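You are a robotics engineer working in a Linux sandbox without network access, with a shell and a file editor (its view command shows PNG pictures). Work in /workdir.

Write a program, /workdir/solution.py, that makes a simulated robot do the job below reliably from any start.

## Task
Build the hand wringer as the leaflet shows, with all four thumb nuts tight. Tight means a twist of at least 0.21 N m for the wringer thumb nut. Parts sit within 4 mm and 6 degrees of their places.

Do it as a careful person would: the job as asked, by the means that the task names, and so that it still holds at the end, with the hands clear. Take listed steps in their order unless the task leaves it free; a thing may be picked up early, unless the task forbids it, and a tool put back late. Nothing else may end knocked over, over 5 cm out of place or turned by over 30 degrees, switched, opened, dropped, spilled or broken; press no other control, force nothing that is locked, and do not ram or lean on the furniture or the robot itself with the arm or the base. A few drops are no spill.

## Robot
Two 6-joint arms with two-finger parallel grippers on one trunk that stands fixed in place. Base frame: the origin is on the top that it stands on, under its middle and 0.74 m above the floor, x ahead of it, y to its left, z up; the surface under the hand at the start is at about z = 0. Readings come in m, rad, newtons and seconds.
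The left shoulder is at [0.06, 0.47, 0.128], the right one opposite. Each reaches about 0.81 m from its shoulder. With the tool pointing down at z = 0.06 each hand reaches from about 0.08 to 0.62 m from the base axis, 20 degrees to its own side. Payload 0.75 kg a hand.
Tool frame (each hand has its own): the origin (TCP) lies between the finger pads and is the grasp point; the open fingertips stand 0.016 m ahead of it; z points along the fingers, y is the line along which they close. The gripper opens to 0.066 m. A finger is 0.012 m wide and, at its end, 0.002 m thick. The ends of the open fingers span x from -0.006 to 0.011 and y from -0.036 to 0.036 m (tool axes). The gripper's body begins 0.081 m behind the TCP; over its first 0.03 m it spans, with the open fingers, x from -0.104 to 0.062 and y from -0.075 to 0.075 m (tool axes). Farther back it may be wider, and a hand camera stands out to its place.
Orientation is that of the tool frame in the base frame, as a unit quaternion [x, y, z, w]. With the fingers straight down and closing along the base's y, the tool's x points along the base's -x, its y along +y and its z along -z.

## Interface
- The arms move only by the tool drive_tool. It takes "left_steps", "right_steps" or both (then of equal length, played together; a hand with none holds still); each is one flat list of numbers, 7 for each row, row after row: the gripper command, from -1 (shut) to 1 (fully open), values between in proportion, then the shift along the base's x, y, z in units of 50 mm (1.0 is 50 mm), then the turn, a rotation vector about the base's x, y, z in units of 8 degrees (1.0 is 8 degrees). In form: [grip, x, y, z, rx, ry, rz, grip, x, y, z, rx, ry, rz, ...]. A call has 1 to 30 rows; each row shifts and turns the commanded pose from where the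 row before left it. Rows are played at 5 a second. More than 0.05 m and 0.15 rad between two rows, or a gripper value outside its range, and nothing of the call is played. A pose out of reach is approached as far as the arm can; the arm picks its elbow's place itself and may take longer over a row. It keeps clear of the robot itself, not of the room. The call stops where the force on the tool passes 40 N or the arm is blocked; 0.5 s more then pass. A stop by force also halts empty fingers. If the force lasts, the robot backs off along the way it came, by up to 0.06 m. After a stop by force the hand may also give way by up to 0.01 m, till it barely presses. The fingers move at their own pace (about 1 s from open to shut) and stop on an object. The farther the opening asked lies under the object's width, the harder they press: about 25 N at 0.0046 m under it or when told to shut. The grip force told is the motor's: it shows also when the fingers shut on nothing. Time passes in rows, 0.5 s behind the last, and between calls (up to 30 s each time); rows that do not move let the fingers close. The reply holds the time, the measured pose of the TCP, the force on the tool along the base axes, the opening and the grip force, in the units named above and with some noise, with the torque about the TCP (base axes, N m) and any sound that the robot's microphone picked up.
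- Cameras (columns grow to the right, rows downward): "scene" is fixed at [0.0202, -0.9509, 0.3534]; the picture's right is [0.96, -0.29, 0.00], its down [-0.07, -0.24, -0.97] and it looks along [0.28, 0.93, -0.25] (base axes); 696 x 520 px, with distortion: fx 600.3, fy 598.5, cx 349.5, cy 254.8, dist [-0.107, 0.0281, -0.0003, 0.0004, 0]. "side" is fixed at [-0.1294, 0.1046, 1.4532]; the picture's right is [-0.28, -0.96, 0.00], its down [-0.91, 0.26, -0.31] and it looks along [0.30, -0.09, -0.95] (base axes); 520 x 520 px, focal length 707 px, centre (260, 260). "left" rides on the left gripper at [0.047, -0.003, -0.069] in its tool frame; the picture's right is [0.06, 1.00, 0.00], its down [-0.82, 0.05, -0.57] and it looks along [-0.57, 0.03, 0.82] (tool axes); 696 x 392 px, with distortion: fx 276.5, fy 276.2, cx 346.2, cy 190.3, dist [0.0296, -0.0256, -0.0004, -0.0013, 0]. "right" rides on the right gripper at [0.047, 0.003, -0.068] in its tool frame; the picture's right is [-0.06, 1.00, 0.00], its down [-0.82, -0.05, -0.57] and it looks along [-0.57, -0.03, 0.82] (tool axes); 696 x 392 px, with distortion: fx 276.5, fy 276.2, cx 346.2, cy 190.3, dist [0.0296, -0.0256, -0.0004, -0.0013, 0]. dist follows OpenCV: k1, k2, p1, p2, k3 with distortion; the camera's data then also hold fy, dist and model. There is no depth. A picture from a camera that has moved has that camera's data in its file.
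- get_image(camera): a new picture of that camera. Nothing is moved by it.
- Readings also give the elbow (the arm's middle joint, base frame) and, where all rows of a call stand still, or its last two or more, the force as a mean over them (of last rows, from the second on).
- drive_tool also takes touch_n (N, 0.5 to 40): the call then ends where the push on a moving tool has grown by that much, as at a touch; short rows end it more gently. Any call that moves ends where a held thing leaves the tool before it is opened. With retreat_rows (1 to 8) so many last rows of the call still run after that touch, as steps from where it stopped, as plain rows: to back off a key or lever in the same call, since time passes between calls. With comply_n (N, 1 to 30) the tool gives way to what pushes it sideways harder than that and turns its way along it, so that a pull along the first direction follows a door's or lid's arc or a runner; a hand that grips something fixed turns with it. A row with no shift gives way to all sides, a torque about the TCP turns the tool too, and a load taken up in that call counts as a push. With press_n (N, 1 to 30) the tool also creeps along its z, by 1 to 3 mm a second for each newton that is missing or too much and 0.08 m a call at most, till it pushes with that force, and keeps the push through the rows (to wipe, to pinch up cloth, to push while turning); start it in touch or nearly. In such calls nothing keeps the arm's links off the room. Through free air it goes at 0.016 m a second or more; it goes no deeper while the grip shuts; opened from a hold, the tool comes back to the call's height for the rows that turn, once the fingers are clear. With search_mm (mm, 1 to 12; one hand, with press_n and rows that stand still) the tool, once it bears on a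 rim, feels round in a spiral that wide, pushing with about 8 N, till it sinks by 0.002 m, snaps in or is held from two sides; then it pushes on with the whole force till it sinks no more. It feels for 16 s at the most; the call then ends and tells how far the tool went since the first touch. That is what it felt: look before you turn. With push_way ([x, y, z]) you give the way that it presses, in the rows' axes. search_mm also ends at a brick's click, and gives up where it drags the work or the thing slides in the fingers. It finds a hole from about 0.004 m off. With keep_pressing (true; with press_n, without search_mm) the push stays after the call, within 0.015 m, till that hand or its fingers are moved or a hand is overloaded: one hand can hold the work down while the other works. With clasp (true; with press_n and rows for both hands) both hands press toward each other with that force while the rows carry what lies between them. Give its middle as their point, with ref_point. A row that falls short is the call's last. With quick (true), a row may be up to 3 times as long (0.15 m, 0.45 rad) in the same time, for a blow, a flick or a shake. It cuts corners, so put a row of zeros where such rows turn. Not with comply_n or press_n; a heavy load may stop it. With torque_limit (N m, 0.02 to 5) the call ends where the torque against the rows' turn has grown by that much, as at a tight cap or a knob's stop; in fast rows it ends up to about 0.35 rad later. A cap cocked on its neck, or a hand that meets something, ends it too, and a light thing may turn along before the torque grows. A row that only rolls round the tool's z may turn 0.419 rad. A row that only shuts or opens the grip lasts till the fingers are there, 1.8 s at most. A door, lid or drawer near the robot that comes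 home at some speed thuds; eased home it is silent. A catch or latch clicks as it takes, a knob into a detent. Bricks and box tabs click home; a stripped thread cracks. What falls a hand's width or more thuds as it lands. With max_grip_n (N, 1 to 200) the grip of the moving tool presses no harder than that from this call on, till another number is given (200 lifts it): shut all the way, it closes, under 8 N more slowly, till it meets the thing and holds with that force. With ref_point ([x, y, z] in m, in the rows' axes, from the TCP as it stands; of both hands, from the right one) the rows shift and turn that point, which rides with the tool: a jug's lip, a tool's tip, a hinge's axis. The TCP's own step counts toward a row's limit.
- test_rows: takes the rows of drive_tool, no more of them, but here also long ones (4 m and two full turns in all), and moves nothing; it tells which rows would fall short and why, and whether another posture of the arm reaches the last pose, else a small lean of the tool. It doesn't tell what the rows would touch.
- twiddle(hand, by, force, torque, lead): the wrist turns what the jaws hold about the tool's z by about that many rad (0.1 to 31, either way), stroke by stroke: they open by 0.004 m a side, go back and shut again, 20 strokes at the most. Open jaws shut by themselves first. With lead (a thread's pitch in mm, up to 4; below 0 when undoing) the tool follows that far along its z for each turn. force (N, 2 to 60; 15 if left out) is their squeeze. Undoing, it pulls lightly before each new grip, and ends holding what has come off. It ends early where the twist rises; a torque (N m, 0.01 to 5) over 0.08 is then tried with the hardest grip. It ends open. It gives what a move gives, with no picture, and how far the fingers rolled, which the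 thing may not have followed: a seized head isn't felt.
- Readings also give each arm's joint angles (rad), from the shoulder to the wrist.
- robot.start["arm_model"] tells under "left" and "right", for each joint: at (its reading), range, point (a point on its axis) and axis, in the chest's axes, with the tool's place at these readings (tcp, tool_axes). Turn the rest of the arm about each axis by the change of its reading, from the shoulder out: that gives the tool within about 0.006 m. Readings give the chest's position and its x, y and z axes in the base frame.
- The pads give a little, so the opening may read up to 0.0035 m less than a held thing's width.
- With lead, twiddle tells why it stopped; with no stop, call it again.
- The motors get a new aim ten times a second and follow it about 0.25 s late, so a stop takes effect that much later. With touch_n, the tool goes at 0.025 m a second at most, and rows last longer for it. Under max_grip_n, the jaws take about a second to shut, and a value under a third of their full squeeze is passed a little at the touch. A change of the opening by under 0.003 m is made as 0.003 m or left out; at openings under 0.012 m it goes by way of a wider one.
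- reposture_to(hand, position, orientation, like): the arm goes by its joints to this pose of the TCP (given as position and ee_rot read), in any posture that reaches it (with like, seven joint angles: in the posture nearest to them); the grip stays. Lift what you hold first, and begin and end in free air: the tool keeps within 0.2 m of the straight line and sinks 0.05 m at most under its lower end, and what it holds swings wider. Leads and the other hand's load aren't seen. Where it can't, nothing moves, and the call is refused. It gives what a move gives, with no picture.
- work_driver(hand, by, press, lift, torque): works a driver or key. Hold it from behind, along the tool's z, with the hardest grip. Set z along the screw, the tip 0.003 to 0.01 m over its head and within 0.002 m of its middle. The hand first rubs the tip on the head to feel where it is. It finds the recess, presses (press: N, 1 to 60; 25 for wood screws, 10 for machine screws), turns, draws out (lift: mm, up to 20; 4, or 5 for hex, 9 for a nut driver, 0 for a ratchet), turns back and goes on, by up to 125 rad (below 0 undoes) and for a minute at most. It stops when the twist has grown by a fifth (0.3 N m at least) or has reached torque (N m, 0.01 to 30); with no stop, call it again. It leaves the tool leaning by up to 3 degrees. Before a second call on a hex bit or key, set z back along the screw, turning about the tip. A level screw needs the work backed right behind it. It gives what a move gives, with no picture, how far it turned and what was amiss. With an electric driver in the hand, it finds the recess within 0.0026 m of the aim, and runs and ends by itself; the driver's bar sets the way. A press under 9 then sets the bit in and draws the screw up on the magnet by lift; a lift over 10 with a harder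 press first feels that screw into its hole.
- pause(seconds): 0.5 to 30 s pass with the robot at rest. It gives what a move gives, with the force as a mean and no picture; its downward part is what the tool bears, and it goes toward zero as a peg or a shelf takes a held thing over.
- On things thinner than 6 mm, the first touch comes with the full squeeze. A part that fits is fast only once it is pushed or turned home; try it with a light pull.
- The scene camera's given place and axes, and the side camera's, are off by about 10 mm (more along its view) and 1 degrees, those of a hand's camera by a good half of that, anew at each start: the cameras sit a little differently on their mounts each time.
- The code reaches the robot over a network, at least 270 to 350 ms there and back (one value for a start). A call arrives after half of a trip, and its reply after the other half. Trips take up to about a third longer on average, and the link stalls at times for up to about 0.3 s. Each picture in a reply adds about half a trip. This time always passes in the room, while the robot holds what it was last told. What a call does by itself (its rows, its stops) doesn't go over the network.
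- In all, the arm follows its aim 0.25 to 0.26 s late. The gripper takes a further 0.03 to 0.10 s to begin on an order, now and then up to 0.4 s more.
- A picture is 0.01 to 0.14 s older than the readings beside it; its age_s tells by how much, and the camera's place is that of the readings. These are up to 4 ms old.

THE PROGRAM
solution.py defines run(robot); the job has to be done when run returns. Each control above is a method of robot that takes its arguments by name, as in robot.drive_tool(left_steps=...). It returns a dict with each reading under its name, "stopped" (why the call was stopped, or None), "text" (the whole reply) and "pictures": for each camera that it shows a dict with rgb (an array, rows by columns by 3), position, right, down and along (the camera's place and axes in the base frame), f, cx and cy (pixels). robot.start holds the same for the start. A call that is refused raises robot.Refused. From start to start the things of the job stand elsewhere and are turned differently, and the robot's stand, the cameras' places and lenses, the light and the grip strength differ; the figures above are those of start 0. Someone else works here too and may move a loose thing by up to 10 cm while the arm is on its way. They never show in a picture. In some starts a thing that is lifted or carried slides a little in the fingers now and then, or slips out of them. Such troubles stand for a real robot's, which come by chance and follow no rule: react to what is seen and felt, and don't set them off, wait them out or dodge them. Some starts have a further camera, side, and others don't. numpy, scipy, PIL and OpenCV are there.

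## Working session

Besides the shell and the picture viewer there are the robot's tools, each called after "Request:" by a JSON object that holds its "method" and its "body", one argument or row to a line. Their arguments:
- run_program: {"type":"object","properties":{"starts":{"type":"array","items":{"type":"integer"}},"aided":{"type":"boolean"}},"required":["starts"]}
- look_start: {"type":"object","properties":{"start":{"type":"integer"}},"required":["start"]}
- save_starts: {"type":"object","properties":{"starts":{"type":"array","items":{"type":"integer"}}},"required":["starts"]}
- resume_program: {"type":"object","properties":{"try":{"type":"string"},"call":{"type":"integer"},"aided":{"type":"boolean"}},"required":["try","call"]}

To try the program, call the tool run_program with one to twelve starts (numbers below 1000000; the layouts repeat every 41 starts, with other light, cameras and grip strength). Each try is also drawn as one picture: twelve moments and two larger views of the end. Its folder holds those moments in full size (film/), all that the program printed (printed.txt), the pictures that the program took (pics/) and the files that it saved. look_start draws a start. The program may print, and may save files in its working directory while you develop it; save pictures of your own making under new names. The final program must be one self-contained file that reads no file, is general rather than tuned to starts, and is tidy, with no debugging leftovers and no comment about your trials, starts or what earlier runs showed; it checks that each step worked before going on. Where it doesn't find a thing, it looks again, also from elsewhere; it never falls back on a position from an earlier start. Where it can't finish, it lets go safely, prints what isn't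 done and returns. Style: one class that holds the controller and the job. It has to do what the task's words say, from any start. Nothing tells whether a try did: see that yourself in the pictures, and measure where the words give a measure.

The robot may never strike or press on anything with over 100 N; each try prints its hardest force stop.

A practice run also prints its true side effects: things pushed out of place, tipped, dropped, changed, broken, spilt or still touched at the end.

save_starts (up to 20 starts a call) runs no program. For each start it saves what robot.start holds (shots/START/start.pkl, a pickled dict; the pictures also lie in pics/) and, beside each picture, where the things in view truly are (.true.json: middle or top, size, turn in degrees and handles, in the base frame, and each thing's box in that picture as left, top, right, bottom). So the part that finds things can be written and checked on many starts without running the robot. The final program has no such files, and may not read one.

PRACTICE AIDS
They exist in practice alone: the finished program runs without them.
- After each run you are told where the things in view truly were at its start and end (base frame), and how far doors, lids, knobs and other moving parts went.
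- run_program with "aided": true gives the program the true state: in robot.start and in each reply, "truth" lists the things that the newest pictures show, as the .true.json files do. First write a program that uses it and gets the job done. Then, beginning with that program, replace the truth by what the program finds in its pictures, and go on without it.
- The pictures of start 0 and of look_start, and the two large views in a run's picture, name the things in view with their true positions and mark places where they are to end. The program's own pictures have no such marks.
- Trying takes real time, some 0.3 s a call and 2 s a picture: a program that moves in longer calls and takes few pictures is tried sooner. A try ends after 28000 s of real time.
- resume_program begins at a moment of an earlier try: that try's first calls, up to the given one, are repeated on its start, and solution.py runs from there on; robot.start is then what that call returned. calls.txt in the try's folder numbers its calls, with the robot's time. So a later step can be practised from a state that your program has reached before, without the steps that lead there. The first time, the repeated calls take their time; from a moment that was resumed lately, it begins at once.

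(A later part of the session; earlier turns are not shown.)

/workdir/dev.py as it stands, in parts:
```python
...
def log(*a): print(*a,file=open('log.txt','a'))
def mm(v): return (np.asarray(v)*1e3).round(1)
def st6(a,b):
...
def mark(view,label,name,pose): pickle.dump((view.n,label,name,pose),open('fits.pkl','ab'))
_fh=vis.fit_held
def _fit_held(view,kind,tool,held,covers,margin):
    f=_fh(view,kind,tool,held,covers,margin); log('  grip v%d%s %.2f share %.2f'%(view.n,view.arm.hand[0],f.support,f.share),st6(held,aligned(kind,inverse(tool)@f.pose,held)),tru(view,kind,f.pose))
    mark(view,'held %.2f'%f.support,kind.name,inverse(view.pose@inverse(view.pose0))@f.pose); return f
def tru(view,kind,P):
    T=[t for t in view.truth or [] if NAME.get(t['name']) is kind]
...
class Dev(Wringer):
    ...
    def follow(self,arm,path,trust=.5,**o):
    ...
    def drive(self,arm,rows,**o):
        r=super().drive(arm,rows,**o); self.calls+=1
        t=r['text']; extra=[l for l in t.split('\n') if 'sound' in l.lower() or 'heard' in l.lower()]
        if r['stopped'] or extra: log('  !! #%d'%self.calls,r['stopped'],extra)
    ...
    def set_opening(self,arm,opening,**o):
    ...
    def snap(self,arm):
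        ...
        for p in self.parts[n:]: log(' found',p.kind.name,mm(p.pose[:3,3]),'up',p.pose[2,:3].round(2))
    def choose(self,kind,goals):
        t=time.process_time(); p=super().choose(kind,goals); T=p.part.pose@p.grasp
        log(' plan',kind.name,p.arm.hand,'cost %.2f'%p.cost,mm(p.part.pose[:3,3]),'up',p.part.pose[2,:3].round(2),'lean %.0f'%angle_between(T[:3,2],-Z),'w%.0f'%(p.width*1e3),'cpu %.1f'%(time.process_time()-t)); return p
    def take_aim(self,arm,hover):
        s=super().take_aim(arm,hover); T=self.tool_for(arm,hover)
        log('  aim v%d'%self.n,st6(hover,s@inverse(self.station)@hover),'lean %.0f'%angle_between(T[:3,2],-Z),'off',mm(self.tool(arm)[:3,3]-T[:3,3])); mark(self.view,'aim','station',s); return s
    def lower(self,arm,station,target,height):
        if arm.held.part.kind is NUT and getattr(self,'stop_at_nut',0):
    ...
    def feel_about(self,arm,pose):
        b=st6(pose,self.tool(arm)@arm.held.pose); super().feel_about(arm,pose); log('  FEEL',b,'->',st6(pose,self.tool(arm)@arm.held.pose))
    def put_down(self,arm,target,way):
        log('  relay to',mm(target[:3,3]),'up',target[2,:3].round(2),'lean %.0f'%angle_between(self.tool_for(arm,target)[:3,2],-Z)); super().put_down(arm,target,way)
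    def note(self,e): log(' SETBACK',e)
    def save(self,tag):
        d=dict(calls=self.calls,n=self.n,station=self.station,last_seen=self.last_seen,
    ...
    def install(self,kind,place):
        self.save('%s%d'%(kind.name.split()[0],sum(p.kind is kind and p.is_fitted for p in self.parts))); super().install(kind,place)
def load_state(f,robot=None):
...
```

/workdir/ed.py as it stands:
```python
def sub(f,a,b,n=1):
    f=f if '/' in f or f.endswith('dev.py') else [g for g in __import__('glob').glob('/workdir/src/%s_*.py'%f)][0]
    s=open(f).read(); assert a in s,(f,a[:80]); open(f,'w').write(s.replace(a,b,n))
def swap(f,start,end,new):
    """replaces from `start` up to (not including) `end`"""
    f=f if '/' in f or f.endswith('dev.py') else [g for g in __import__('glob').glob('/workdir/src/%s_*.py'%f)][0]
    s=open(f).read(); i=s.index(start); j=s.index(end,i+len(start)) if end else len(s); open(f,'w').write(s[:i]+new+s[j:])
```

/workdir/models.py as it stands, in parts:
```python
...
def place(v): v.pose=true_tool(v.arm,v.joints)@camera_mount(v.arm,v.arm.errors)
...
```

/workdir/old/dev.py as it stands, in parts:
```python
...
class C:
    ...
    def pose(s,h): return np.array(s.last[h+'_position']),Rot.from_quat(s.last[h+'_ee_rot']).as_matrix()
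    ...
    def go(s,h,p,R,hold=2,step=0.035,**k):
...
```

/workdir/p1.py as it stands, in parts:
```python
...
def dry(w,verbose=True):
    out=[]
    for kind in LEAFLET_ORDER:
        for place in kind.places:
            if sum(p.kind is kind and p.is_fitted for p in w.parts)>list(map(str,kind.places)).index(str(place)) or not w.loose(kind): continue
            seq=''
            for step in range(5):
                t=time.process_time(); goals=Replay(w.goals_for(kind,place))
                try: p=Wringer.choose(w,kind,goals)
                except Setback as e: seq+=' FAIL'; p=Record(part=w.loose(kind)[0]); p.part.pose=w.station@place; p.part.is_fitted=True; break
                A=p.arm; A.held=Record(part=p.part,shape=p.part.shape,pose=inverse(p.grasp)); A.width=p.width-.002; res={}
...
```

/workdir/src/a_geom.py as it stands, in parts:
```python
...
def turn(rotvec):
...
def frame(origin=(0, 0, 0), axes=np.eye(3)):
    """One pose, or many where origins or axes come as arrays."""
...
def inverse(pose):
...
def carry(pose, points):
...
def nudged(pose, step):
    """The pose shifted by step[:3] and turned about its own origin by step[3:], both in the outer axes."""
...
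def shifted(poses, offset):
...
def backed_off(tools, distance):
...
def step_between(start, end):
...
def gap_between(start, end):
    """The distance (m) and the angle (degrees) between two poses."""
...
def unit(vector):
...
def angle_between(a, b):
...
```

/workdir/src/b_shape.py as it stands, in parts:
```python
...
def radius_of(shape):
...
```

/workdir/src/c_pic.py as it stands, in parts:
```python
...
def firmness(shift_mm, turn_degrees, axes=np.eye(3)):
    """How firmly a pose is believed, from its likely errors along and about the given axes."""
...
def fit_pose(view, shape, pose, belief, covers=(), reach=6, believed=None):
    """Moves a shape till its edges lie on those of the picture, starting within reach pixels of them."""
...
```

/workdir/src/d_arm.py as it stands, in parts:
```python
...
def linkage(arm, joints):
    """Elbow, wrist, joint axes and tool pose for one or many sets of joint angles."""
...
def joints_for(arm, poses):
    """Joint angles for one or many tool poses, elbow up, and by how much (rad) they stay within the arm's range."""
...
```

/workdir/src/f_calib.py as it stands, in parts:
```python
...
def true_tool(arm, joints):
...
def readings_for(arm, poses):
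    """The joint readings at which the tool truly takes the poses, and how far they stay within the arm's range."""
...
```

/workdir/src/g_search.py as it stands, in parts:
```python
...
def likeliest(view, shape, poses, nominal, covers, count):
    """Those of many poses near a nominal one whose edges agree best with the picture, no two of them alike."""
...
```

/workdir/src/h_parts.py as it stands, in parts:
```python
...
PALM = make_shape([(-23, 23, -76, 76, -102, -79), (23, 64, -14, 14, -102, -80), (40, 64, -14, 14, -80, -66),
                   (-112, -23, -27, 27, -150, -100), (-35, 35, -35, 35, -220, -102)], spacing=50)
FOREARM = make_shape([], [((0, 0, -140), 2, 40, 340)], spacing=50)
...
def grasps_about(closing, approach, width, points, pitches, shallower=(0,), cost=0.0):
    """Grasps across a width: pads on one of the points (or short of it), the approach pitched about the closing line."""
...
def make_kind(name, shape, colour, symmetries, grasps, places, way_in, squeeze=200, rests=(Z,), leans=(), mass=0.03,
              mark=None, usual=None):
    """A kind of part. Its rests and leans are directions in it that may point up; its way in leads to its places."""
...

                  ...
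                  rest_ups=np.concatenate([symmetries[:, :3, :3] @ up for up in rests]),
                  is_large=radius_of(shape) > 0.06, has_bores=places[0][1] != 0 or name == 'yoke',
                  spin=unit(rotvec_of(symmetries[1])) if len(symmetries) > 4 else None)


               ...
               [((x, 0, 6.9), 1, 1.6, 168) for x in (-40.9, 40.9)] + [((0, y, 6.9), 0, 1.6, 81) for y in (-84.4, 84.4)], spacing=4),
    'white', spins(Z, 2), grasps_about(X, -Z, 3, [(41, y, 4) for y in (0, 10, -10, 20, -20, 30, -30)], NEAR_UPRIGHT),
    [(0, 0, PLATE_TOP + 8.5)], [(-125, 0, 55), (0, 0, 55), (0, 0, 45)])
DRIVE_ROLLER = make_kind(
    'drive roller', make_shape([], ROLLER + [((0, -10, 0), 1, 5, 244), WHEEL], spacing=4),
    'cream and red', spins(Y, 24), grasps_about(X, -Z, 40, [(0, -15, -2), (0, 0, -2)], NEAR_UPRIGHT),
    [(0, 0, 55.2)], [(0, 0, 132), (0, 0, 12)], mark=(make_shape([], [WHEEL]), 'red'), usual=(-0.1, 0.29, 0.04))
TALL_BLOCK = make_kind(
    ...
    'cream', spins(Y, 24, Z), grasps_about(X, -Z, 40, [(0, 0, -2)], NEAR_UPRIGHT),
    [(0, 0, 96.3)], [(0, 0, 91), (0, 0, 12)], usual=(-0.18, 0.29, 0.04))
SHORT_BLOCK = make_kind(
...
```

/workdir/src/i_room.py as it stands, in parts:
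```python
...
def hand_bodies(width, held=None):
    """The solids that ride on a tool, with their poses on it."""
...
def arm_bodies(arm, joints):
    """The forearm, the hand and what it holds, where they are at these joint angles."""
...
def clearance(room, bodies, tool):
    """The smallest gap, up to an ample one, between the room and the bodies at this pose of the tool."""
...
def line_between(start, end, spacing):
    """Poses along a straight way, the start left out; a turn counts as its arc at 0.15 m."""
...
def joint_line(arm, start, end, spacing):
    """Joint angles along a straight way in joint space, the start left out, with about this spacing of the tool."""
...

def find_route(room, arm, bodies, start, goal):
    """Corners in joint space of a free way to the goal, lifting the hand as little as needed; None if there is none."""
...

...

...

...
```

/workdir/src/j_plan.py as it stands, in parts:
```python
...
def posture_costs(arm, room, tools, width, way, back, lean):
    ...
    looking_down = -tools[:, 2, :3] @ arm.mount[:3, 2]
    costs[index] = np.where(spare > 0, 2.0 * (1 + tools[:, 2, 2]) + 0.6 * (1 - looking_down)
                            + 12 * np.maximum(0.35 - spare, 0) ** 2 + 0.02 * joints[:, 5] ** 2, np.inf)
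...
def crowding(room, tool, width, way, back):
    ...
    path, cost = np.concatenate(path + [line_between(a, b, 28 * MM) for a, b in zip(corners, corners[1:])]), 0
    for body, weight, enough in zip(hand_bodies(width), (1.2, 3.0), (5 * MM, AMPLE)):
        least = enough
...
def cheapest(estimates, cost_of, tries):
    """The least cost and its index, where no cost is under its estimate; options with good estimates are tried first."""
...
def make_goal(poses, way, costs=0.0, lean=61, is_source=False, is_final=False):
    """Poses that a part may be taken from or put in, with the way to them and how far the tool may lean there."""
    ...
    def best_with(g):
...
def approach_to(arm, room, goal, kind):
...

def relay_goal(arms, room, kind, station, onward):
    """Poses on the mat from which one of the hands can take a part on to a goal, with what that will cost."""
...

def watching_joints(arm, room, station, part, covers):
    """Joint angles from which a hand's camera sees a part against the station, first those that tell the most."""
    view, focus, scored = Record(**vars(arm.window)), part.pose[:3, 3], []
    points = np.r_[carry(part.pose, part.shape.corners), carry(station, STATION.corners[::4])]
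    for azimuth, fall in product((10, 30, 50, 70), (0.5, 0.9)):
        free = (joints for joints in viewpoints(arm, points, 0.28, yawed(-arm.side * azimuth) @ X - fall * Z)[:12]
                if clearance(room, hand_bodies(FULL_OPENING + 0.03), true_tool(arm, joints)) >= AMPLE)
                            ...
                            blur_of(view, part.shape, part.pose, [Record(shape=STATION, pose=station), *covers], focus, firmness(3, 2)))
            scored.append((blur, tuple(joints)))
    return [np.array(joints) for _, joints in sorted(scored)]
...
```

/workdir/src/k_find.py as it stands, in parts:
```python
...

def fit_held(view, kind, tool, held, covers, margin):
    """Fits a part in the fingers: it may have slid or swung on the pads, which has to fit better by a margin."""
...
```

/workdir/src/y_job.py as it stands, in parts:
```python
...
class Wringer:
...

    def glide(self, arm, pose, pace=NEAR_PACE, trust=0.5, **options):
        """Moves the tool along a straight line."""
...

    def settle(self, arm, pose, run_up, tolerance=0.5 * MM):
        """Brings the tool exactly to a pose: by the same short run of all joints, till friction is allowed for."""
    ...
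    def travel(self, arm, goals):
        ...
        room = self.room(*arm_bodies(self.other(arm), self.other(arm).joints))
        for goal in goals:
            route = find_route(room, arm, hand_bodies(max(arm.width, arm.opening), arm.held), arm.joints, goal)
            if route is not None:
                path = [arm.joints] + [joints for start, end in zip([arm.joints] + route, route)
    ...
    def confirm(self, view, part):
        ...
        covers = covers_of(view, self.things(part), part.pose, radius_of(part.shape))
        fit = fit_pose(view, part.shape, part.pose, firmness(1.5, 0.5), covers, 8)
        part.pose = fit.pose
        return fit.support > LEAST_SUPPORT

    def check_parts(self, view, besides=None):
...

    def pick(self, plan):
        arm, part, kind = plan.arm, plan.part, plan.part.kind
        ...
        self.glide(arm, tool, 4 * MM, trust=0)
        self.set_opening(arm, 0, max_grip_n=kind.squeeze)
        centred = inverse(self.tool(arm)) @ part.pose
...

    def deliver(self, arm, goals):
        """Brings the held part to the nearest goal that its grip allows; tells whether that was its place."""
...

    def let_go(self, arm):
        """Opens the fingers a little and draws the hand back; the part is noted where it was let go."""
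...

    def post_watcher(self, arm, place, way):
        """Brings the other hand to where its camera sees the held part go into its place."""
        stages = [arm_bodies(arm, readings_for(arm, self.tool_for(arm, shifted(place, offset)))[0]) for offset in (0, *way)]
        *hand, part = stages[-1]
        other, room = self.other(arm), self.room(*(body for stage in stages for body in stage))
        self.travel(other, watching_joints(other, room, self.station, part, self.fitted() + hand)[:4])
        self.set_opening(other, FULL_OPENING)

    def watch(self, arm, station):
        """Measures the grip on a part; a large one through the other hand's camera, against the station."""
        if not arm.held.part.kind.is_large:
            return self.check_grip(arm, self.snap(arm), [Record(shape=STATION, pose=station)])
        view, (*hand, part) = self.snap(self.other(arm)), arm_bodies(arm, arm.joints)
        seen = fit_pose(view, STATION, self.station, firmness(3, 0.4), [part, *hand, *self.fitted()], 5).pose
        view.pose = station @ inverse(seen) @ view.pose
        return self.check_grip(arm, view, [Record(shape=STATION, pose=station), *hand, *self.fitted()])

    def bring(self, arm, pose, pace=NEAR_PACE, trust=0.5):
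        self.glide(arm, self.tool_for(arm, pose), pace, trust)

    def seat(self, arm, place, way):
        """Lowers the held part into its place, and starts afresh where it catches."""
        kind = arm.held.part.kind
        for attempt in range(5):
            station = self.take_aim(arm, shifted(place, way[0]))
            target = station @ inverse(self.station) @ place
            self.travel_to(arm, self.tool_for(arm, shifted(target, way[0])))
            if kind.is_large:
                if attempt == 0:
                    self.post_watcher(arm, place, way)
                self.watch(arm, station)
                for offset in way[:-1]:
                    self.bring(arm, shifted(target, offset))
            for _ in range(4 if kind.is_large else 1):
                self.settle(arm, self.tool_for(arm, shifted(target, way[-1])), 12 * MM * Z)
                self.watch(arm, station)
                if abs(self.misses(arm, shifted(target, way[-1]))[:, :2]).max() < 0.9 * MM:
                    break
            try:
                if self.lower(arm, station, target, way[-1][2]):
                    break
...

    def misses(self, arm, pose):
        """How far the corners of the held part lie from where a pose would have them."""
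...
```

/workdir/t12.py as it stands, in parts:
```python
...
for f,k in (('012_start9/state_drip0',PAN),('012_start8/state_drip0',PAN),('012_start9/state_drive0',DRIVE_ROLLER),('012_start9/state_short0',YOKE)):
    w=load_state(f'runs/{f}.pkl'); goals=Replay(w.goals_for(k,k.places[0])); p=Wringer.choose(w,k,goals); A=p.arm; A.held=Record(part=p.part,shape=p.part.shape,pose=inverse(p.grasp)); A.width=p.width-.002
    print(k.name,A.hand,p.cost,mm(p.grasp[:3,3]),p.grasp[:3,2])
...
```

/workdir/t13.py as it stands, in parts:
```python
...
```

View /tmp/o.png

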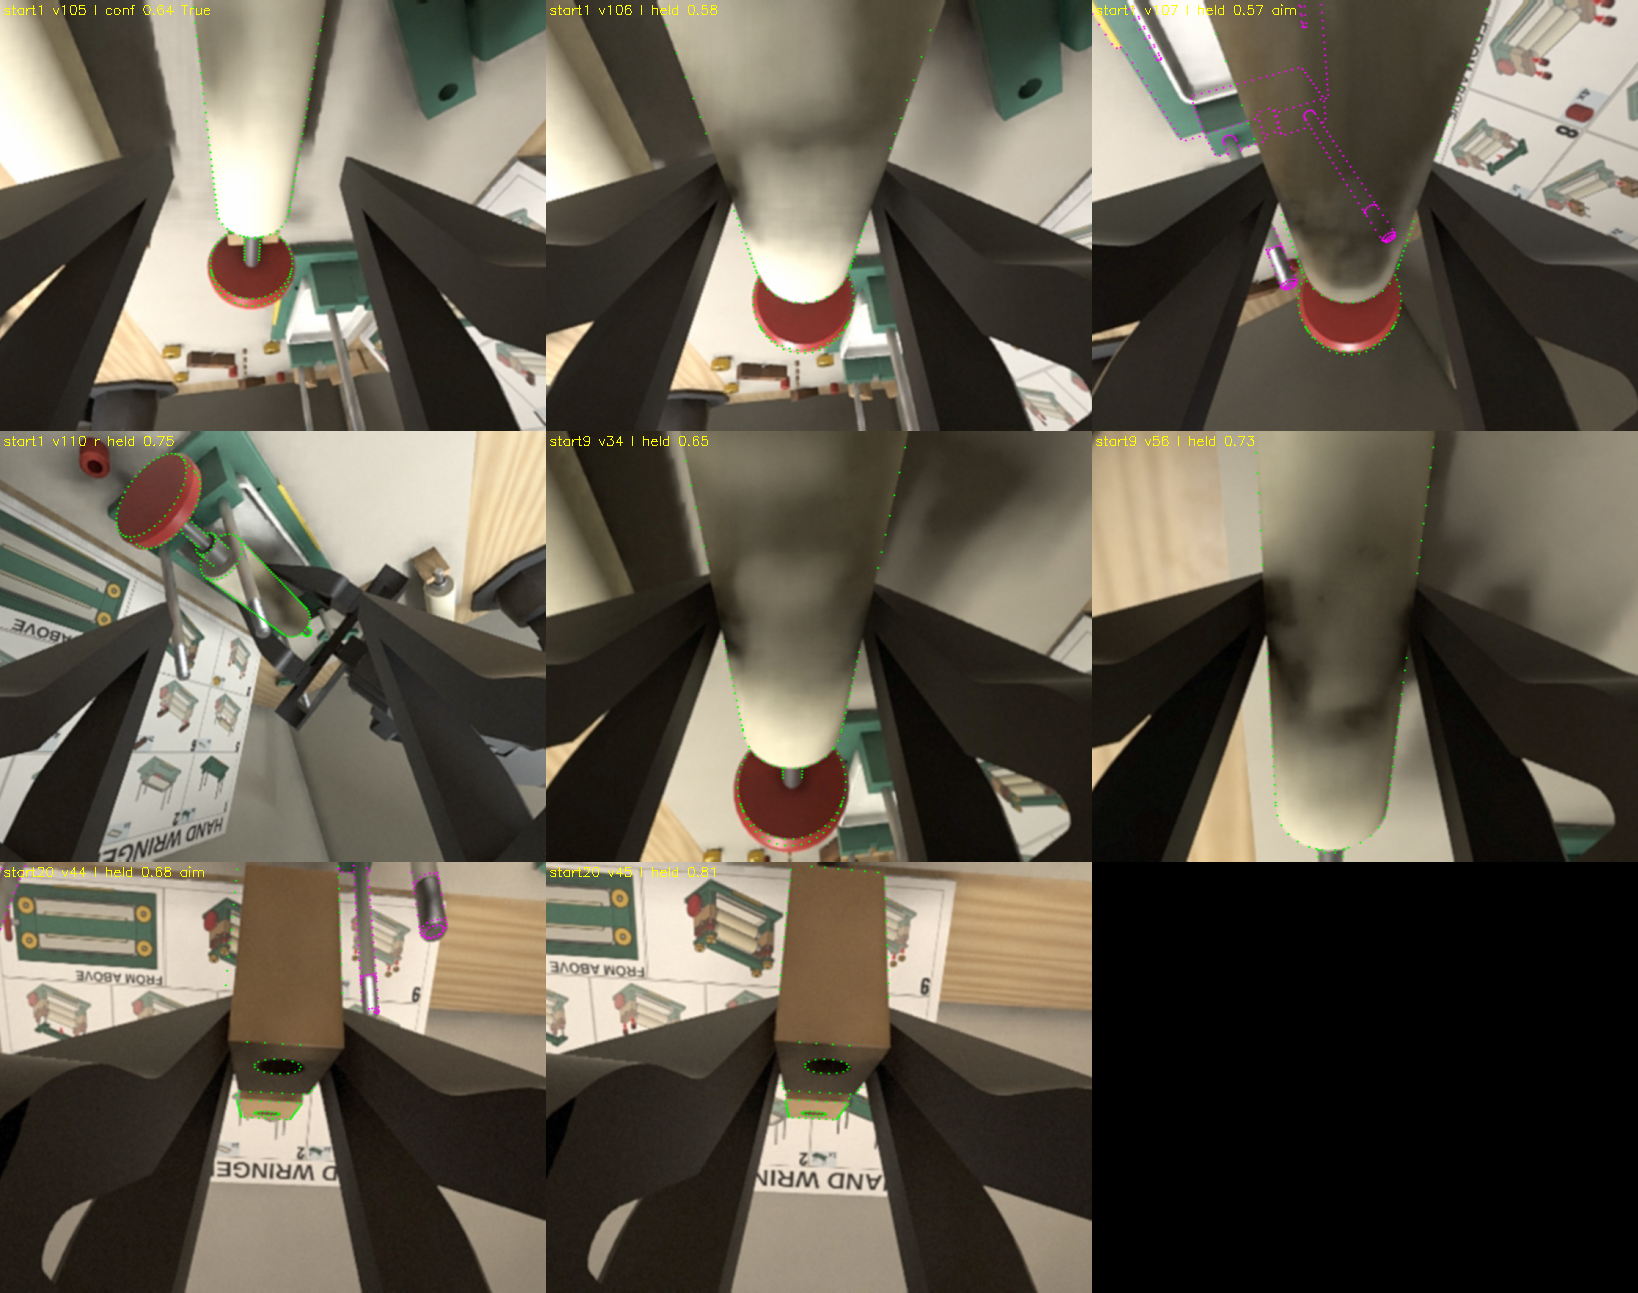

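```bash
cd /workdir; python - <<'E'
from ed import *
sub('h',"(-112, -23, -27, 27, -150, -100), (-35","(-104, -60, -22, 22, -135, -104), (-112, -23, -22, 22, -150, -114), (-35")
sub('h',"""grasps_about(X, -Z, 3, [(41, y, 4) for y in (0, 10, -10, 20, -20, 30, -30)], NEAR_UPRIGHT),
    [(0, 0, PLATE_TOP + 8.5)], [(-125, 0, 55), (0, 0, 55), (0, 0, 45)])""","""grasps_about(X, -Z, 3, [(41, y, 4.5) for y in (0, 8, -8, 16, -16, 24, -24)], np.arange(-24, 25, 4)),
    [(0, 0, PLATE_TOP + 8.5)], [(-105, 0, 58), (0, 0, 58), (0, 0, 51)], ledge=PEDESTAL_TOP - PLATE_TOP)""")
sub('h',"""[(0, -15, -2), (0, 0, -2)], NEAR_UPRIGHT),
    [(0, 0, 55.2)], [(0, 0, 132), (0, 0, 12)],""","""[(0, -26, -2)], NEAR_UPRIGHT),
    [(0, 0, 55.2)], [(0, 0, 132), (0, 0, 17)], ledge=7.5,""")
sub('h',"[(0, 0, 91), (0, 0, 12)],","[(0, 0, 91), (0, 0, 17)], ledge=7.5,")
sub('h',"mark=None, usual=None):","mark=None, usual=None, ledge=0):")
sub('h'," has_bores=places[0][1] != 0 or name == 'yoke',"," ledge=ledge * MM,")
sub('j',"(1.2, 3.0), (5 * MM, AMPLE)","(1.2, 3.0), (5 * MM, 11 * MM)")
sub('j',"2.0 * (1 + tools[:, 2, 2]) + 0.6 * (1 - looking_down)","2.5 * (1 + tools[:, 2, 2]) + 1.0 * (1 - looking_down)")
sub('j',"def watching_joints(arm, room, station, part, covers):","def watching_joints(arm, room, station, part, hover, covers):")
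sub('j',"points = np.r_[carry(part.pose, part.shape.corners), carry(station, STATION.corners[::4])]","points = np.r_[carry(part.pose, part.shape.corners), carry(hover, part.shape.corners)]")
sub('j',"product((10, 30, 50, 70), (0.5, 0.9)):","product((0, 15, 30), (0.45, 0.75)):")
sub('j',"viewpoints(arm, points, 0.28, yawed","viewpoints(arm, points, 0.25, yawed")
sub('j',"scored.append((blur, tuple(joints)))","scored.append((blur + 2 * MM * unit(view.pose[:3, 3] - focus)[1] ** 2, tuple(joints)))")
swap('i',"def find_route(",None,'''def find_route(room, arm, bodies, start, goal, margin):
    """Corners in joint space of a free way to the goal, lifting the hand as little as needed; None if there is none."""
    ends = true_tool(arm, np.array([start, goal]))
    gaps = np.array([clearance(room, bodies, each) for each in ends])

    @cache
    def is_free(a, b):
        for tool in true_tool(arm, joint_line(arm, np.array(a), np.array(b), 14 * MM)):
            away = np.linalg.norm(ends[:, :3, 3] - tool[:3, 3], axis=1)
            if clearance(room, bodies, tool) < min(margin, *(gaps + 0.2 * np.maximum(away - 0.03, 0))) - 1.5 * MM:
                return False
        return True

    def lifted(joints, by):
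        return np.clip(joints + by * np.array([0, -1, 0, 0, 1, 0]), arm.limits[:, 0] + 0.1, arm.limits[:, 1] - 0.1)

    def ways_out(joints, tool):
        straight = readings_for(arm, np.array([shifted(tool, 0.04 * Z), backed_off(tool, 0.05), shifted(tool, 0.09 * Z)]))[0]
        straight = [each for each in straight if abs(each - joints).max() < 0.8]
        return [joints, lifted(joints, 0.12), *straight, *(lifted(joints, by) for by in (0.25, 0.42, 0.6))]

    pairs = product(enumerate(ways_out(start, ends[0])), enumerate(ways_out(goal, ends[1])))
    detours = [(a[1], b[1]) for a, b in sorted(pairs, key=lambda pair: pair[0][0] + pair[1][0])]
    scatter = np.random.default_rng(0).normal(0, (0.15, 0.1, 0.15, 0.1, 0.1, 0.1), (40, 2, 6))
    detours += [(lifted(start + a, 0.3), lifted(goal + b, 0.3)) for a, b in scatter]
    for first, second in detours:
        corners = [tuple(each) for each in (start, first, second, goal)]
        between = [each for each in corners[1:3] if each not in corners[::3]]
        if all(joints_for(arm, linkage(arm, each).tool)[1] > -0.05 for each in between):
            if all(corners[k] == corners[k + 1] or is_free(corners[k], corners[k + 1]) for k in (0, 2, 1)):
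                return [np.array(b) for a, b in zip(corners, corners[1:]) if a != b]
    return None


''')
swap('k',"def fit_held(",None,'''def fit_held(view, kind, tool, held, covers, is_steady, can_slide):
    """Fits a part in the fingers. That it has slid or swung on the pads is believed only where it fits clearly better."""
    radius, pads = radius_of(kind.shape), carry(tool, PAD)
    swings = np.linspace(-0.45, 0.45, 2 * int(max(0.45 * radius / (2 * MM), 4)) + 1)
    slides = np.array([(x, 0, z) for x, z in product(np.arange(-5, 6) * 2 * MM if can_slide else [0], repeat=2)]) @ tool[:3, :3].T
    swung = np.array([frame(pads, turn(tool[:3, 1] * angle)) @ shifted(tool @ held, -pads) for angle in swings])
    starts = likeliest(view, kind.shape, shifted(swung[:, None], slides).reshape(-1, 4, 4), tool @ held, covers, 3)
    belief = firmness((2.5, 1, 2.5) if can_slide else (0.2, 0.7, 0.2), np.array([2, 6, 2]) * min(1, 0.04 / radius), tool[:3, :3])
    fits = [fit_pose(view, kind.shape, start, belief, covers, 8) for start in (tool @ held, *starts)]
    best = max(fits, key=lambda fit: fit.support + 0.03 * (fit is fits[0]))
    if not is_steady:
        return best
    steady = fit_pose(view, kind.shape, tool @ held, 1e4 * belief, covers, 2)
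    return steady if steady.support > best.support - 0.07 else best
''')
sub('y','''        for goal in goals:
            route = find_route(room, arm, hand_bodies(max(arm.width, arm.opening), arm.held), arm.joints, goal)
''','''        for margin, goal in product((AMPLE, 6 * MM), goals):
            route = find_route(room, arm, hand_bodies(max(arm.width, arm.opening), arm.held), arm.joints, goal, margin)
''')
sub('y','''        fit = fit_pose(view, part.shape, part.pose, firmness(1.5, 0.5), covers, 8)
        part.pose = fit.pose
        return fit.support > LEAST_SUPPORT
''','''        fit = fit_pose(view, part.shape, part.pose, firmness(1.5, 0.5), covers, 8)
        return fit.support > LEAST_SUPPORT + 0.08 and gap_between(fit.pose, part.pose)[0] < 4 * MM
''')
swap('y',"    def choose(","    def pick(",'''    def choose(self, parts, goals):
        """The best way to bring one of some parts to the nearest goal that any of them can get to."""
        room, best = self.room(), Record(cost=np.inf)
        for moves, goal in enumerate(goals):
            for part, arm in product(parts, self.arms):
                plan = plan_transfer(arm, room, part, goal)
                plan.cost += RELAY_COST * moves
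                best = min(best, plan, key=lambda each: each.cost)
            if best.cost < RELAY_COST * (moves + 2):
                break
        return best

''')
swap('y',"        self.set_opening(arm, 0, max_grip_n=kind.squeeze)","    def deliver(",'''        self.grip(arm, part, inverse(plan.grasp), plan.width)
        self.glide(arm, shifted(self.tool(arm), LIFT * Z))
        self.check_grip(arm, self.snap(arm), is_steady=kind.is_large)

    def grip(self, arm, part, meant, width):
        """Shuts the fingers on a part. They centre it and square it up; otherwise it stays as it lay."""
        lying = step_between(meant, inverse(self.tool(arm)) @ part.pose)
        self.set_opening(arm, 0, max_grip_n=part.kind.squeeze)
        arm.held = Record(part=part, shape=part.shape, pose=nudged(meant, lying * (1, 0, 1, 0, 1, 0)), taken_at=self.tool(arm))
        if not -5 * MM < arm.width - width < 3 * MM:
            raise Setback(f'the fingers did not close on the {part.kind.name} as they should')

    def check_grip(self, arm, view, covers=(), is_steady=True):
        """Measures how the part sits in the fingers; a large one shows its own hand's camera little but how it has swung."""
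        held, kind, tool = arm.held, arm.held.part.kind, self.tool(arm)
        fit = fit_held(view, kind, tool, held.pose, covers, is_steady, not kind.is_large or view.arm is not arm)
        if fit.support < LEAST_SUPPORT or arm.width < 1 * MM:
            raise Setback(f'the {kind.name} is not in the fingers as it should be')
        held.pose = aligned(kind, inverse(tool) @ fit.pose, held.pose)

''')
swap('y',"    def let_go(","    def put_down(",'''    def let_go(self, arm, way=()):
        """Opens the fingers a little and draws the hand back, or out along a way; the part is noted where it was let go."""
        part, tool = arm.held.part, self.tool(arm)
        part.pose = tool @ arm.held.pose
        self.set_opening(arm, min(arm.width + 2 * PLACE_GAP + 2 * MM, FULL_OPENING), max_grip_n=200)
        arm.held = None
        self.glide(arm, [shifted(tool, offset) for offset in way[::-1]] or backed_off(tool, PLACE_BACK), 8 * MM)
        return part

''')
swap('y',"    def glide(","    def settle(",'''    def glide(self, arm, poses, pace=NEAR_PACE, trust=0.5, **options):
        """Moves the tool along straight lines through one or more poses."""
        corners = [self.tool(arm), *np.reshape(poses, (-1, 4, 4))]
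        path, spare = readings_for(arm, np.concatenate([line_between(a, b, pace) for a, b in zip(corners, corners[1:])]))
        if spare.min() < -0.1 or abs(np.diff(np.r_[[arm.joints], path], axis=0)).max() > 0.8:
            raise Setback(f'a straight way is out of the {arm.hand} arm\\'s reach')
        self.follow(arm, path, trust, **options)

''')
swap('y',"    def post_watcher(","    def misses(",'''    def post_watcher(self, arm, place, way):
        """Brings the other hand to where its camera sees the held part go into its place."""
        stages = [arm_bodies(arm, readings_for(arm, self.tool_for(arm, shifted(place, offset)))[0]) for offset in (0, *way)]
        *hand, part = stages[-1]
        other, room = self.other(arm), self.room(*(body for stage in stages for body in stage))
        self.travel(other, watching_joints(other, room, self.station, part, shifted(place, way[0]), self.fitted() + hand)[:4])
        self.set_opening(other, FULL_OPENING)

    def registered(self, view, station, covers):
        """The view, with its camera moved so that the station shows at a given pose."""
        view.pose = station @ inverse(fit_pose(view, STATION, self.station, firmness(3, 0.4), covers, 5).pose) @ view.pose
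        return view

    def watch(self, arm, station, is_steady=True):
        """Measures the grip on a part; a large one through the other hand's camera, against the station."""
        covers, (*hand, part) = [Record(shape=STATION, pose=station)], arm_bodies(arm, arm.joints)
        if arm.held.part.kind.is_large:
            view = self.registered(self.snap(self.other(arm)), station, [part, *hand, *self.fitted()])
            self.check_grip(arm, view, covers + hand + self.fitted(), is_steady)
        else:
            self.check_grip(arm, self.snap(arm), covers)

    def bring(self, arm, poses, pace=NEAR_PACE, trust=0.5):
        self.glide(arm, self.tool_for(arm, poses), pace, trust)

    def line_up(self, arm, place, way):
        """Brings the held part just over its place; gives the station's pose as this hand finds it."""
        station = self.take_aim(arm, shifted(place, way[0]))
        target = station @ inverse(self.station) @ place
        self.travel_to(arm, self.tool_for(arm, shifted(target, way[0])))
        if arm.held.part.kind.is_large:
            self.post_watcher(arm, place, way)
            self.watch(arm, station)
            self.bring(arm, shifted(target, way))
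            self.watch(arm, station, is_steady=False)
        self.settle(arm, self.tool_for(arm, shifted(target, way[-1])), 12 * MM * Z)
        return station

    def seat(self, arm, place, way):
        """Lowers the held part into its place, and starts afresh where it catches or does not sit right."""
        held, part = arm.held, arm.held.part
        for _ in range(4):
            station = self.line_up(arm, place, way)
            target = station @ inverse(self.station) @ place
            if self.lower(arm, station, target, way[-1][2]):
                tool, width = self.tool(arm), arm.width
                self.let_go(arm, way)
                part.pose, part.is_fitted = place, True
                if self.is_in_place(arm, part):
                    return
                part.is_fitted = False
                self.travel_to(arm, shifted(tool, way[0]))
                self.glide(arm, shifted(tool, np.r_[way, [0 * Z]]), 5 * MM, trust=0)
                self.set_opening(arm, 0, max_grip_n=part.kind.squeeze)
                arm.held = held
                if abs(arm.width - width) > 3 * MM:
                    raise Setback(f'the {part.kind.name} is not where it was let go')
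            self.bring(arm, shifted(target, way[::-1]), 7 * MM)
        raise Setback(f'the {part.kind.name} does not go into its place')

    def is_in_place(self, arm, part):
        """Looks whether a part that has been let go sits where it belongs."""
        view = self.look_closely(part, arm) if part.kind.is_large else self.snap(arm)
        view = self.registered(view, self.station, self.fitted())
        covers = [Record(shape=STATION, pose=self.station)] + [each for each in self.fitted() if each is not part]
        fit = fit_pose(view, part.shape, part.pose, firmness((2, 2, 1.5), 1), covers, 5)
        return fit.share < 0.15 or fit.support > LEAST_SUPPORT + 0.1 and gap_between(fit.pose, part.pose)[0] < 3.8 * MM

''')
swap('y',"    def lower(","    def note(",'''    def tip_in(self, arm, target):
        """Gets a part between the pedestals: one end first, which is slid home against its side, then the other."""
        def ways(side):
            steps = [(3.5, 7, 3), (3.5, 0, 3), (-3.5, -0.5, 3), (-3, -5, 0), (0, -7, 0)]
            return self.tool_for(arm, np.array([nudged(target, np.r_[0, side * y * MM, ledge + z * MM, np.radians(side * slant), 0, 0])
                                                for y, z, slant in steps]))

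        room, bodies, ledge = self.room(), hand_bodies(arm.width), arm.held.part.kind.ledge
        self.glide(arm, max(ways(1), ways(-1), key=lambda tools: min(clearance(room, bodies, each) for each in tools)), 2 * MM, trust=0)

    def lower(self, arm, station, target, height):
        """Lowers the held part in short stages; tells whether it went all the way."""
        ledge = arm.held.part.kind.ledge
        level = ledge - 7 * MM if ledge else height - 9 * MM
        if ledge:
            self.tip_in(arm, target)
        else:
            self.bring(arm, shifted(target, level * Z), TOUCH_PACE, trust=0)
            if self.misses(arm, shifted(target, level * Z))[:, 2].mean() > 3 * MM:
                self.feel_about(arm, shifted(target, level * Z))
        allowed = max(3.5 * MM, ledge / 5)
        for index, level in enumerate(np.linspace(level, -1.5 * MM, int(level / 0.018) + 2)):
            if index:
                self.bring(arm, shifted(target, level * Z), 5 * MM, trust=0)
            is_checked = level < 0 or (index == 0 and level > 5 * MM)
            if is_checked:
                self.watch(arm, station)
            if self.misses(arm, shifted(target, max(level, 0) * Z))[:, 2].max() > (allowed if level < 0 else allowed + 2 * MM):
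                return False
        return True

    def transfer(self, parts, goals):
        """Moves one of some parts toward a goal; tells whether it is then in its place."""
        plan = self.choose(parts, goals)
        if plan.cost == np.inf:
            raise Setback(f'no hand can get at a {parts[0].kind.name}')
        self.pick(plan)
        return self.deliver(plan.arm, goals)

    def move_aside(self, part):
        self.transfer([part], Replay(islice(self.goals_for(part.kind, part.kind.places[-1]), 1, None)))

    def clear_the_wheel(self):
        """Moves away those parts that no hand could get at once the drive roller's wheel hangs over them."""
        wheel = Record(shape=DRIVE_ROLLER.shape, pose=self.station @ DRIVE_ROLLER.places[0])
        for part in list(self.parts):
            if not part.is_fitted and np.linalg.norm(part.pose[:3, 3] - carry(wheel.pose, -0.13 * Y)) < 0.13:
                if min(picking_cost(arm, self.room(wheel), part) for arm in self.arms) > 1.8:
                    self.attempt(self.move_aside, part)

    def install(self, kind, place):
        """Gets a part of this kind into a place, by way of the mat where one move will not do."""
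        def step():
            self.survey([kind])
            if not self.loose(kind):
                raise Setback(f'there is no {kind.name} to be seen')
            return self.transfer(self.loose(kind), Replay(self.goals_for(kind, place)))

        if not any(self.attempt(step) for _ in range(12)):
            raise Setback(f'the {kind.name} could not be fitted')

    def attempt(self, action, *arguments):
        """Does something; after a setback the hands are freed and it gives None."""
        try:
            self.recover()
            return action(*arguments)
        except Setback as setback:
            self.note(setback)

''')
sub('j',"def relay_goal(",'''def picking_cost(arm, room, part):
    source = make_goal(part.pose @ part.kind.symmetries, [LIFT * Z], is_source=True)
    pick = approach_to(arm, room, source, part.kind)
    return cheapest(pick.costs.min(1), lambda g: pick.best_with(g)[0], 120)[0]


def relay_goal(''')
D='/workdir/dev.py'
swap(D,"def _fit_held(","def tru(",'''def _fit_held(view,kind,tool,held,*a):
    f=_fh(view,kind,tool,held,*a); d=st6(held,aligned(kind,inverse(tool)@f.pose,held)) if gap_between(held,inverse(tool)@f.pose)[0]>5e-5 else 'same'
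    log('  grip v%d%s %.2f share %.2f'%(view.n,view.arm.hand[0],f.support,f.share),d,tru(view,kind,f.pose))
    mark(view,'held %.2f'%f.support,kind.name,view.pose0@inverse(view.pose)@f.pose); return f
''')
swap(D,"    def choose(","    def take_aim(",'''    def choose(self,parts,goals):
        t=time.process_time(); p=super().choose(parts,goals)
        if p.cost<np.inf: T=p.part.pose@p.grasp; log(' plan',p.part.kind.name,p.arm.hand,'cost %.2f'%p.cost,mm(p.part.pose[:3,3]),'up',p.part.pose[2,:3].round(2),'lean %.0f'%angle_between(T[:3,2],-Z),'w%.0f'%(p.width*1e3),'cpu %.1f'%(time.process_time()-t))
        return p
    def is_in_place(self,arm,part):
        ok=super().is_in_place(arm,part); v=self.view
        f=fit_pose(v,part.shape,part.pose,firmness((2,2,1.5),1),[Record(shape=STATION,pose=self.station)]+[e for e in self.fitted() if e is not part],5)
        log('  inplace v%d'%v.n,ok,'%.2f share %.2f'%(f.support,f.share),st6(part.pose,f.pose),tru(v,part.kind,part.pose)); mark(v,'inplace %.2f'%f.support,part.kind.name,v.pose0@inverse(v.pose)@f.pose)
        if not ok: log('NOTE notinplace')
        return ok
    def move_aside(self,part): log('NOTE aside',part.kind.name.split()[0]); super().move_aside(part)
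''')
sub(D,"    def note(self,e): log(' SETBACK',e)\n","""    setbacks=0; limit=4; until=9999
    def note(self,e):
        log(' SETBACK',e); self.setbacks+=1
        if self.setbacks>=self.limit: raise RuntimeError('too many setbacks')
""")
sub(D,"self.parts))); super().install(kind,place)","self.parts))); self.setbacks=0; super().install(kind,place)")
sub(D,"        t=r['text']; extra","        if r['t']>self.until: raise RuntimeError('time up')\n        t=r['text']; extra")
sub('/workdir/p1.py',"""                try: p=Wringer.choose(w,kind,goals)
                except Setback as e: seq""","""                p=Wringer.choose(w,w.loose(kind),goals)
                if p.cost==np.inf: seq""")
sub('/workdir/p1.py',"    for kind in LEAFLET_ORDER:\n","""    for kind in LEAFLET_ORDER:
        if kind is DRIVE_ROLLER:
            def aside(part):
                goals=Replay(islice(w.goals_for(part.kind,part.kind.places[-1]),1,None)); p=Wringer.choose(w,[part],goals); out.append('aside %s %.1f'%(part.kind.name.split()[0],p.cost))
                if p.cost<np.inf:
                    A=p.arm; A.held=Record(part=part,shape=part.shape,pose=inverse(p.grasp)); A.width=p.width-.002; w.put_down=lambda a,t,way: setattr(part,'pose',t); w.deliver(A,goals); A.held=None
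            w.move_aside=aside; w.clear_the_wheel()
""")
sub('/workdir/t12.py',"Wringer.choose(w,k,goals)","Wringer.choose(w,w.loose(k),goals)")
E
python t12.py & python p1.py runs/013_start0/state_drip0.pkl; wait; python t13.py | head -5 | sed 's/np.float64//g'
```

```text
drip pan left 1.9185044766577137 [-41.    6.3  13.8] [-0.    -0.139 -0.99 ]
    [ 205.5 -115.4  179.9] [ 0.557  0.435 -0.707] [ 1.295  0.047  1.959 -0.808  0.603  0.826]
0.9113667860000003
drip pan right 1.9291446075566903 [41.   6.3 13.8] [ 0.    -0.139 -0.99 ]
    [177.2 103.2 198.8] [ 0.455 -0.542 -0.707] [-1.267 -0.126  2.099  0.61   0.517 -1.709]
    [177.2 103.2 198.8] [ 0.455 -0.542 -0.707] [-1.267 -0.126  2.099  0.61   0.517 -1.709]
    [177.2 103.2 198.8] [ 0.455 -0.542 -0.707] [-1.267 -0.126  2.099  0.61   0.517 -1.709]
    [201.8 150.9 182.7] [ 0.624 -0.332 -0.707] [-1.36  -0.073  2.076  0.887  0.798 -0.855]
1.128645542000001
drive roller left 1.189725584168048 [  0.  -27.8   7.3] [ 0.    -0.131 -0.991]
    [191.8   8.4 233.8] [ 0.68   0.195 -0.707] [ 1.387  0.343  1.356 -0.766  1.14   1.633]
    [202.2 -42.7 229.8] [ 0.68   0.195 -0.707] [ 1.362  0.257  1.492 -0.778  1.088  1.129]
    [202.2 -42.7 229.8] [ 0.68   0.195 -0.707] [ 1.362  0.257  1.492 -0.778  1.088  1.129]
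    [210.3 -40.9 248.4] [ 0.557  0.435 -0.707] [ 1.25   0.108  1.666 -0.601  0.754  1.587]
0.8423615550000001
yoke left 0.8384762513702844 [ 0.  -5.5  8.9] [ 0.     0.259 -0.966]
    [217.7  14.8 336. ] [ 0.668  0.522 -0.53 ] [ 1.315  0.121  1.54  -0.835  0.754  2.793]
    [246.3  37.2 373.2] [ 0.557  0.435 -0.707] [ 1.243  0.282  1.112 -0.452  1.081  2.391]
    [246.7 -19.8 360.1] [ 0.843 -0.089 -0.53 ] [ 1.424  0.579  0.794 -1.016  1.624 -0.788]
    [268.4 -50.8 365.8] [ 0.424  0.734 -0.53 ] [ 1.02  -0.03   1.675  0.049  0.471  2.062]
0.2567114210000021
runs/013_start0/state_drip0.pkl drip r1.9(8>8 6s) | aside tall 3.2 | drive l1.2(10>31 0s) | tall l2.0(8>8 4s) | tall r2.0(15>15 3s) | pressure l0.5(15>21 0s) | short l1.7(23>23 0s) | short r1.4(11>0 1s) | rubber l2.9(45>45 2s) | rubber r1.8(38>38 4s) | rubber r0.7(15>15 3s) | rubber r0.8(15>15 3s) | yoke l1.0(22>23 0s) | thumb l0.8(7>8 1s) | thumb r3.5(8>8 5s) l0.6(0>0 1s) | thumb r0.8(15>15 2s) | thumb r0.6(0>0 1s)
((1.41), (0.38), (0.0), array([-41. ,   1.1,  37. ]), array([ 0.  ,  0.21, -0.98]), array([-0.  , -0.98, -0.21]), [(2.5), (10.2)])
((1.54), (0.3), (0.2), array([-41. ,  -6.3,  36.9]), array([ 0.  ,  0.14, -0.99]), array([-0.  , -0.99, -0.14]), [(2.3), (5.8)])
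((1.61), (0.59), (0.6), array([-41. ,  23.7,  37.1]), array([ 0.  ,  0.34, -0.94]), array([-0.  , -0.94, -0.34]), [(2.1), (10.1)])
((1.69), (0.38), (0.2), array([-41. ,   9.1,  37. ]), array([ 0.  ,  0.21, -0.98]), array([-0.  , -0.98, -0.21]), [(2.2), (5.6)])
((1.93), (0.24), (0.4), array([-41. , -13.6,  36.8]), array([ 0.  ,  0.07, -1.  ]), array([-0.  , -1.  , -0.07]), [(3.0), (4.4)])
```

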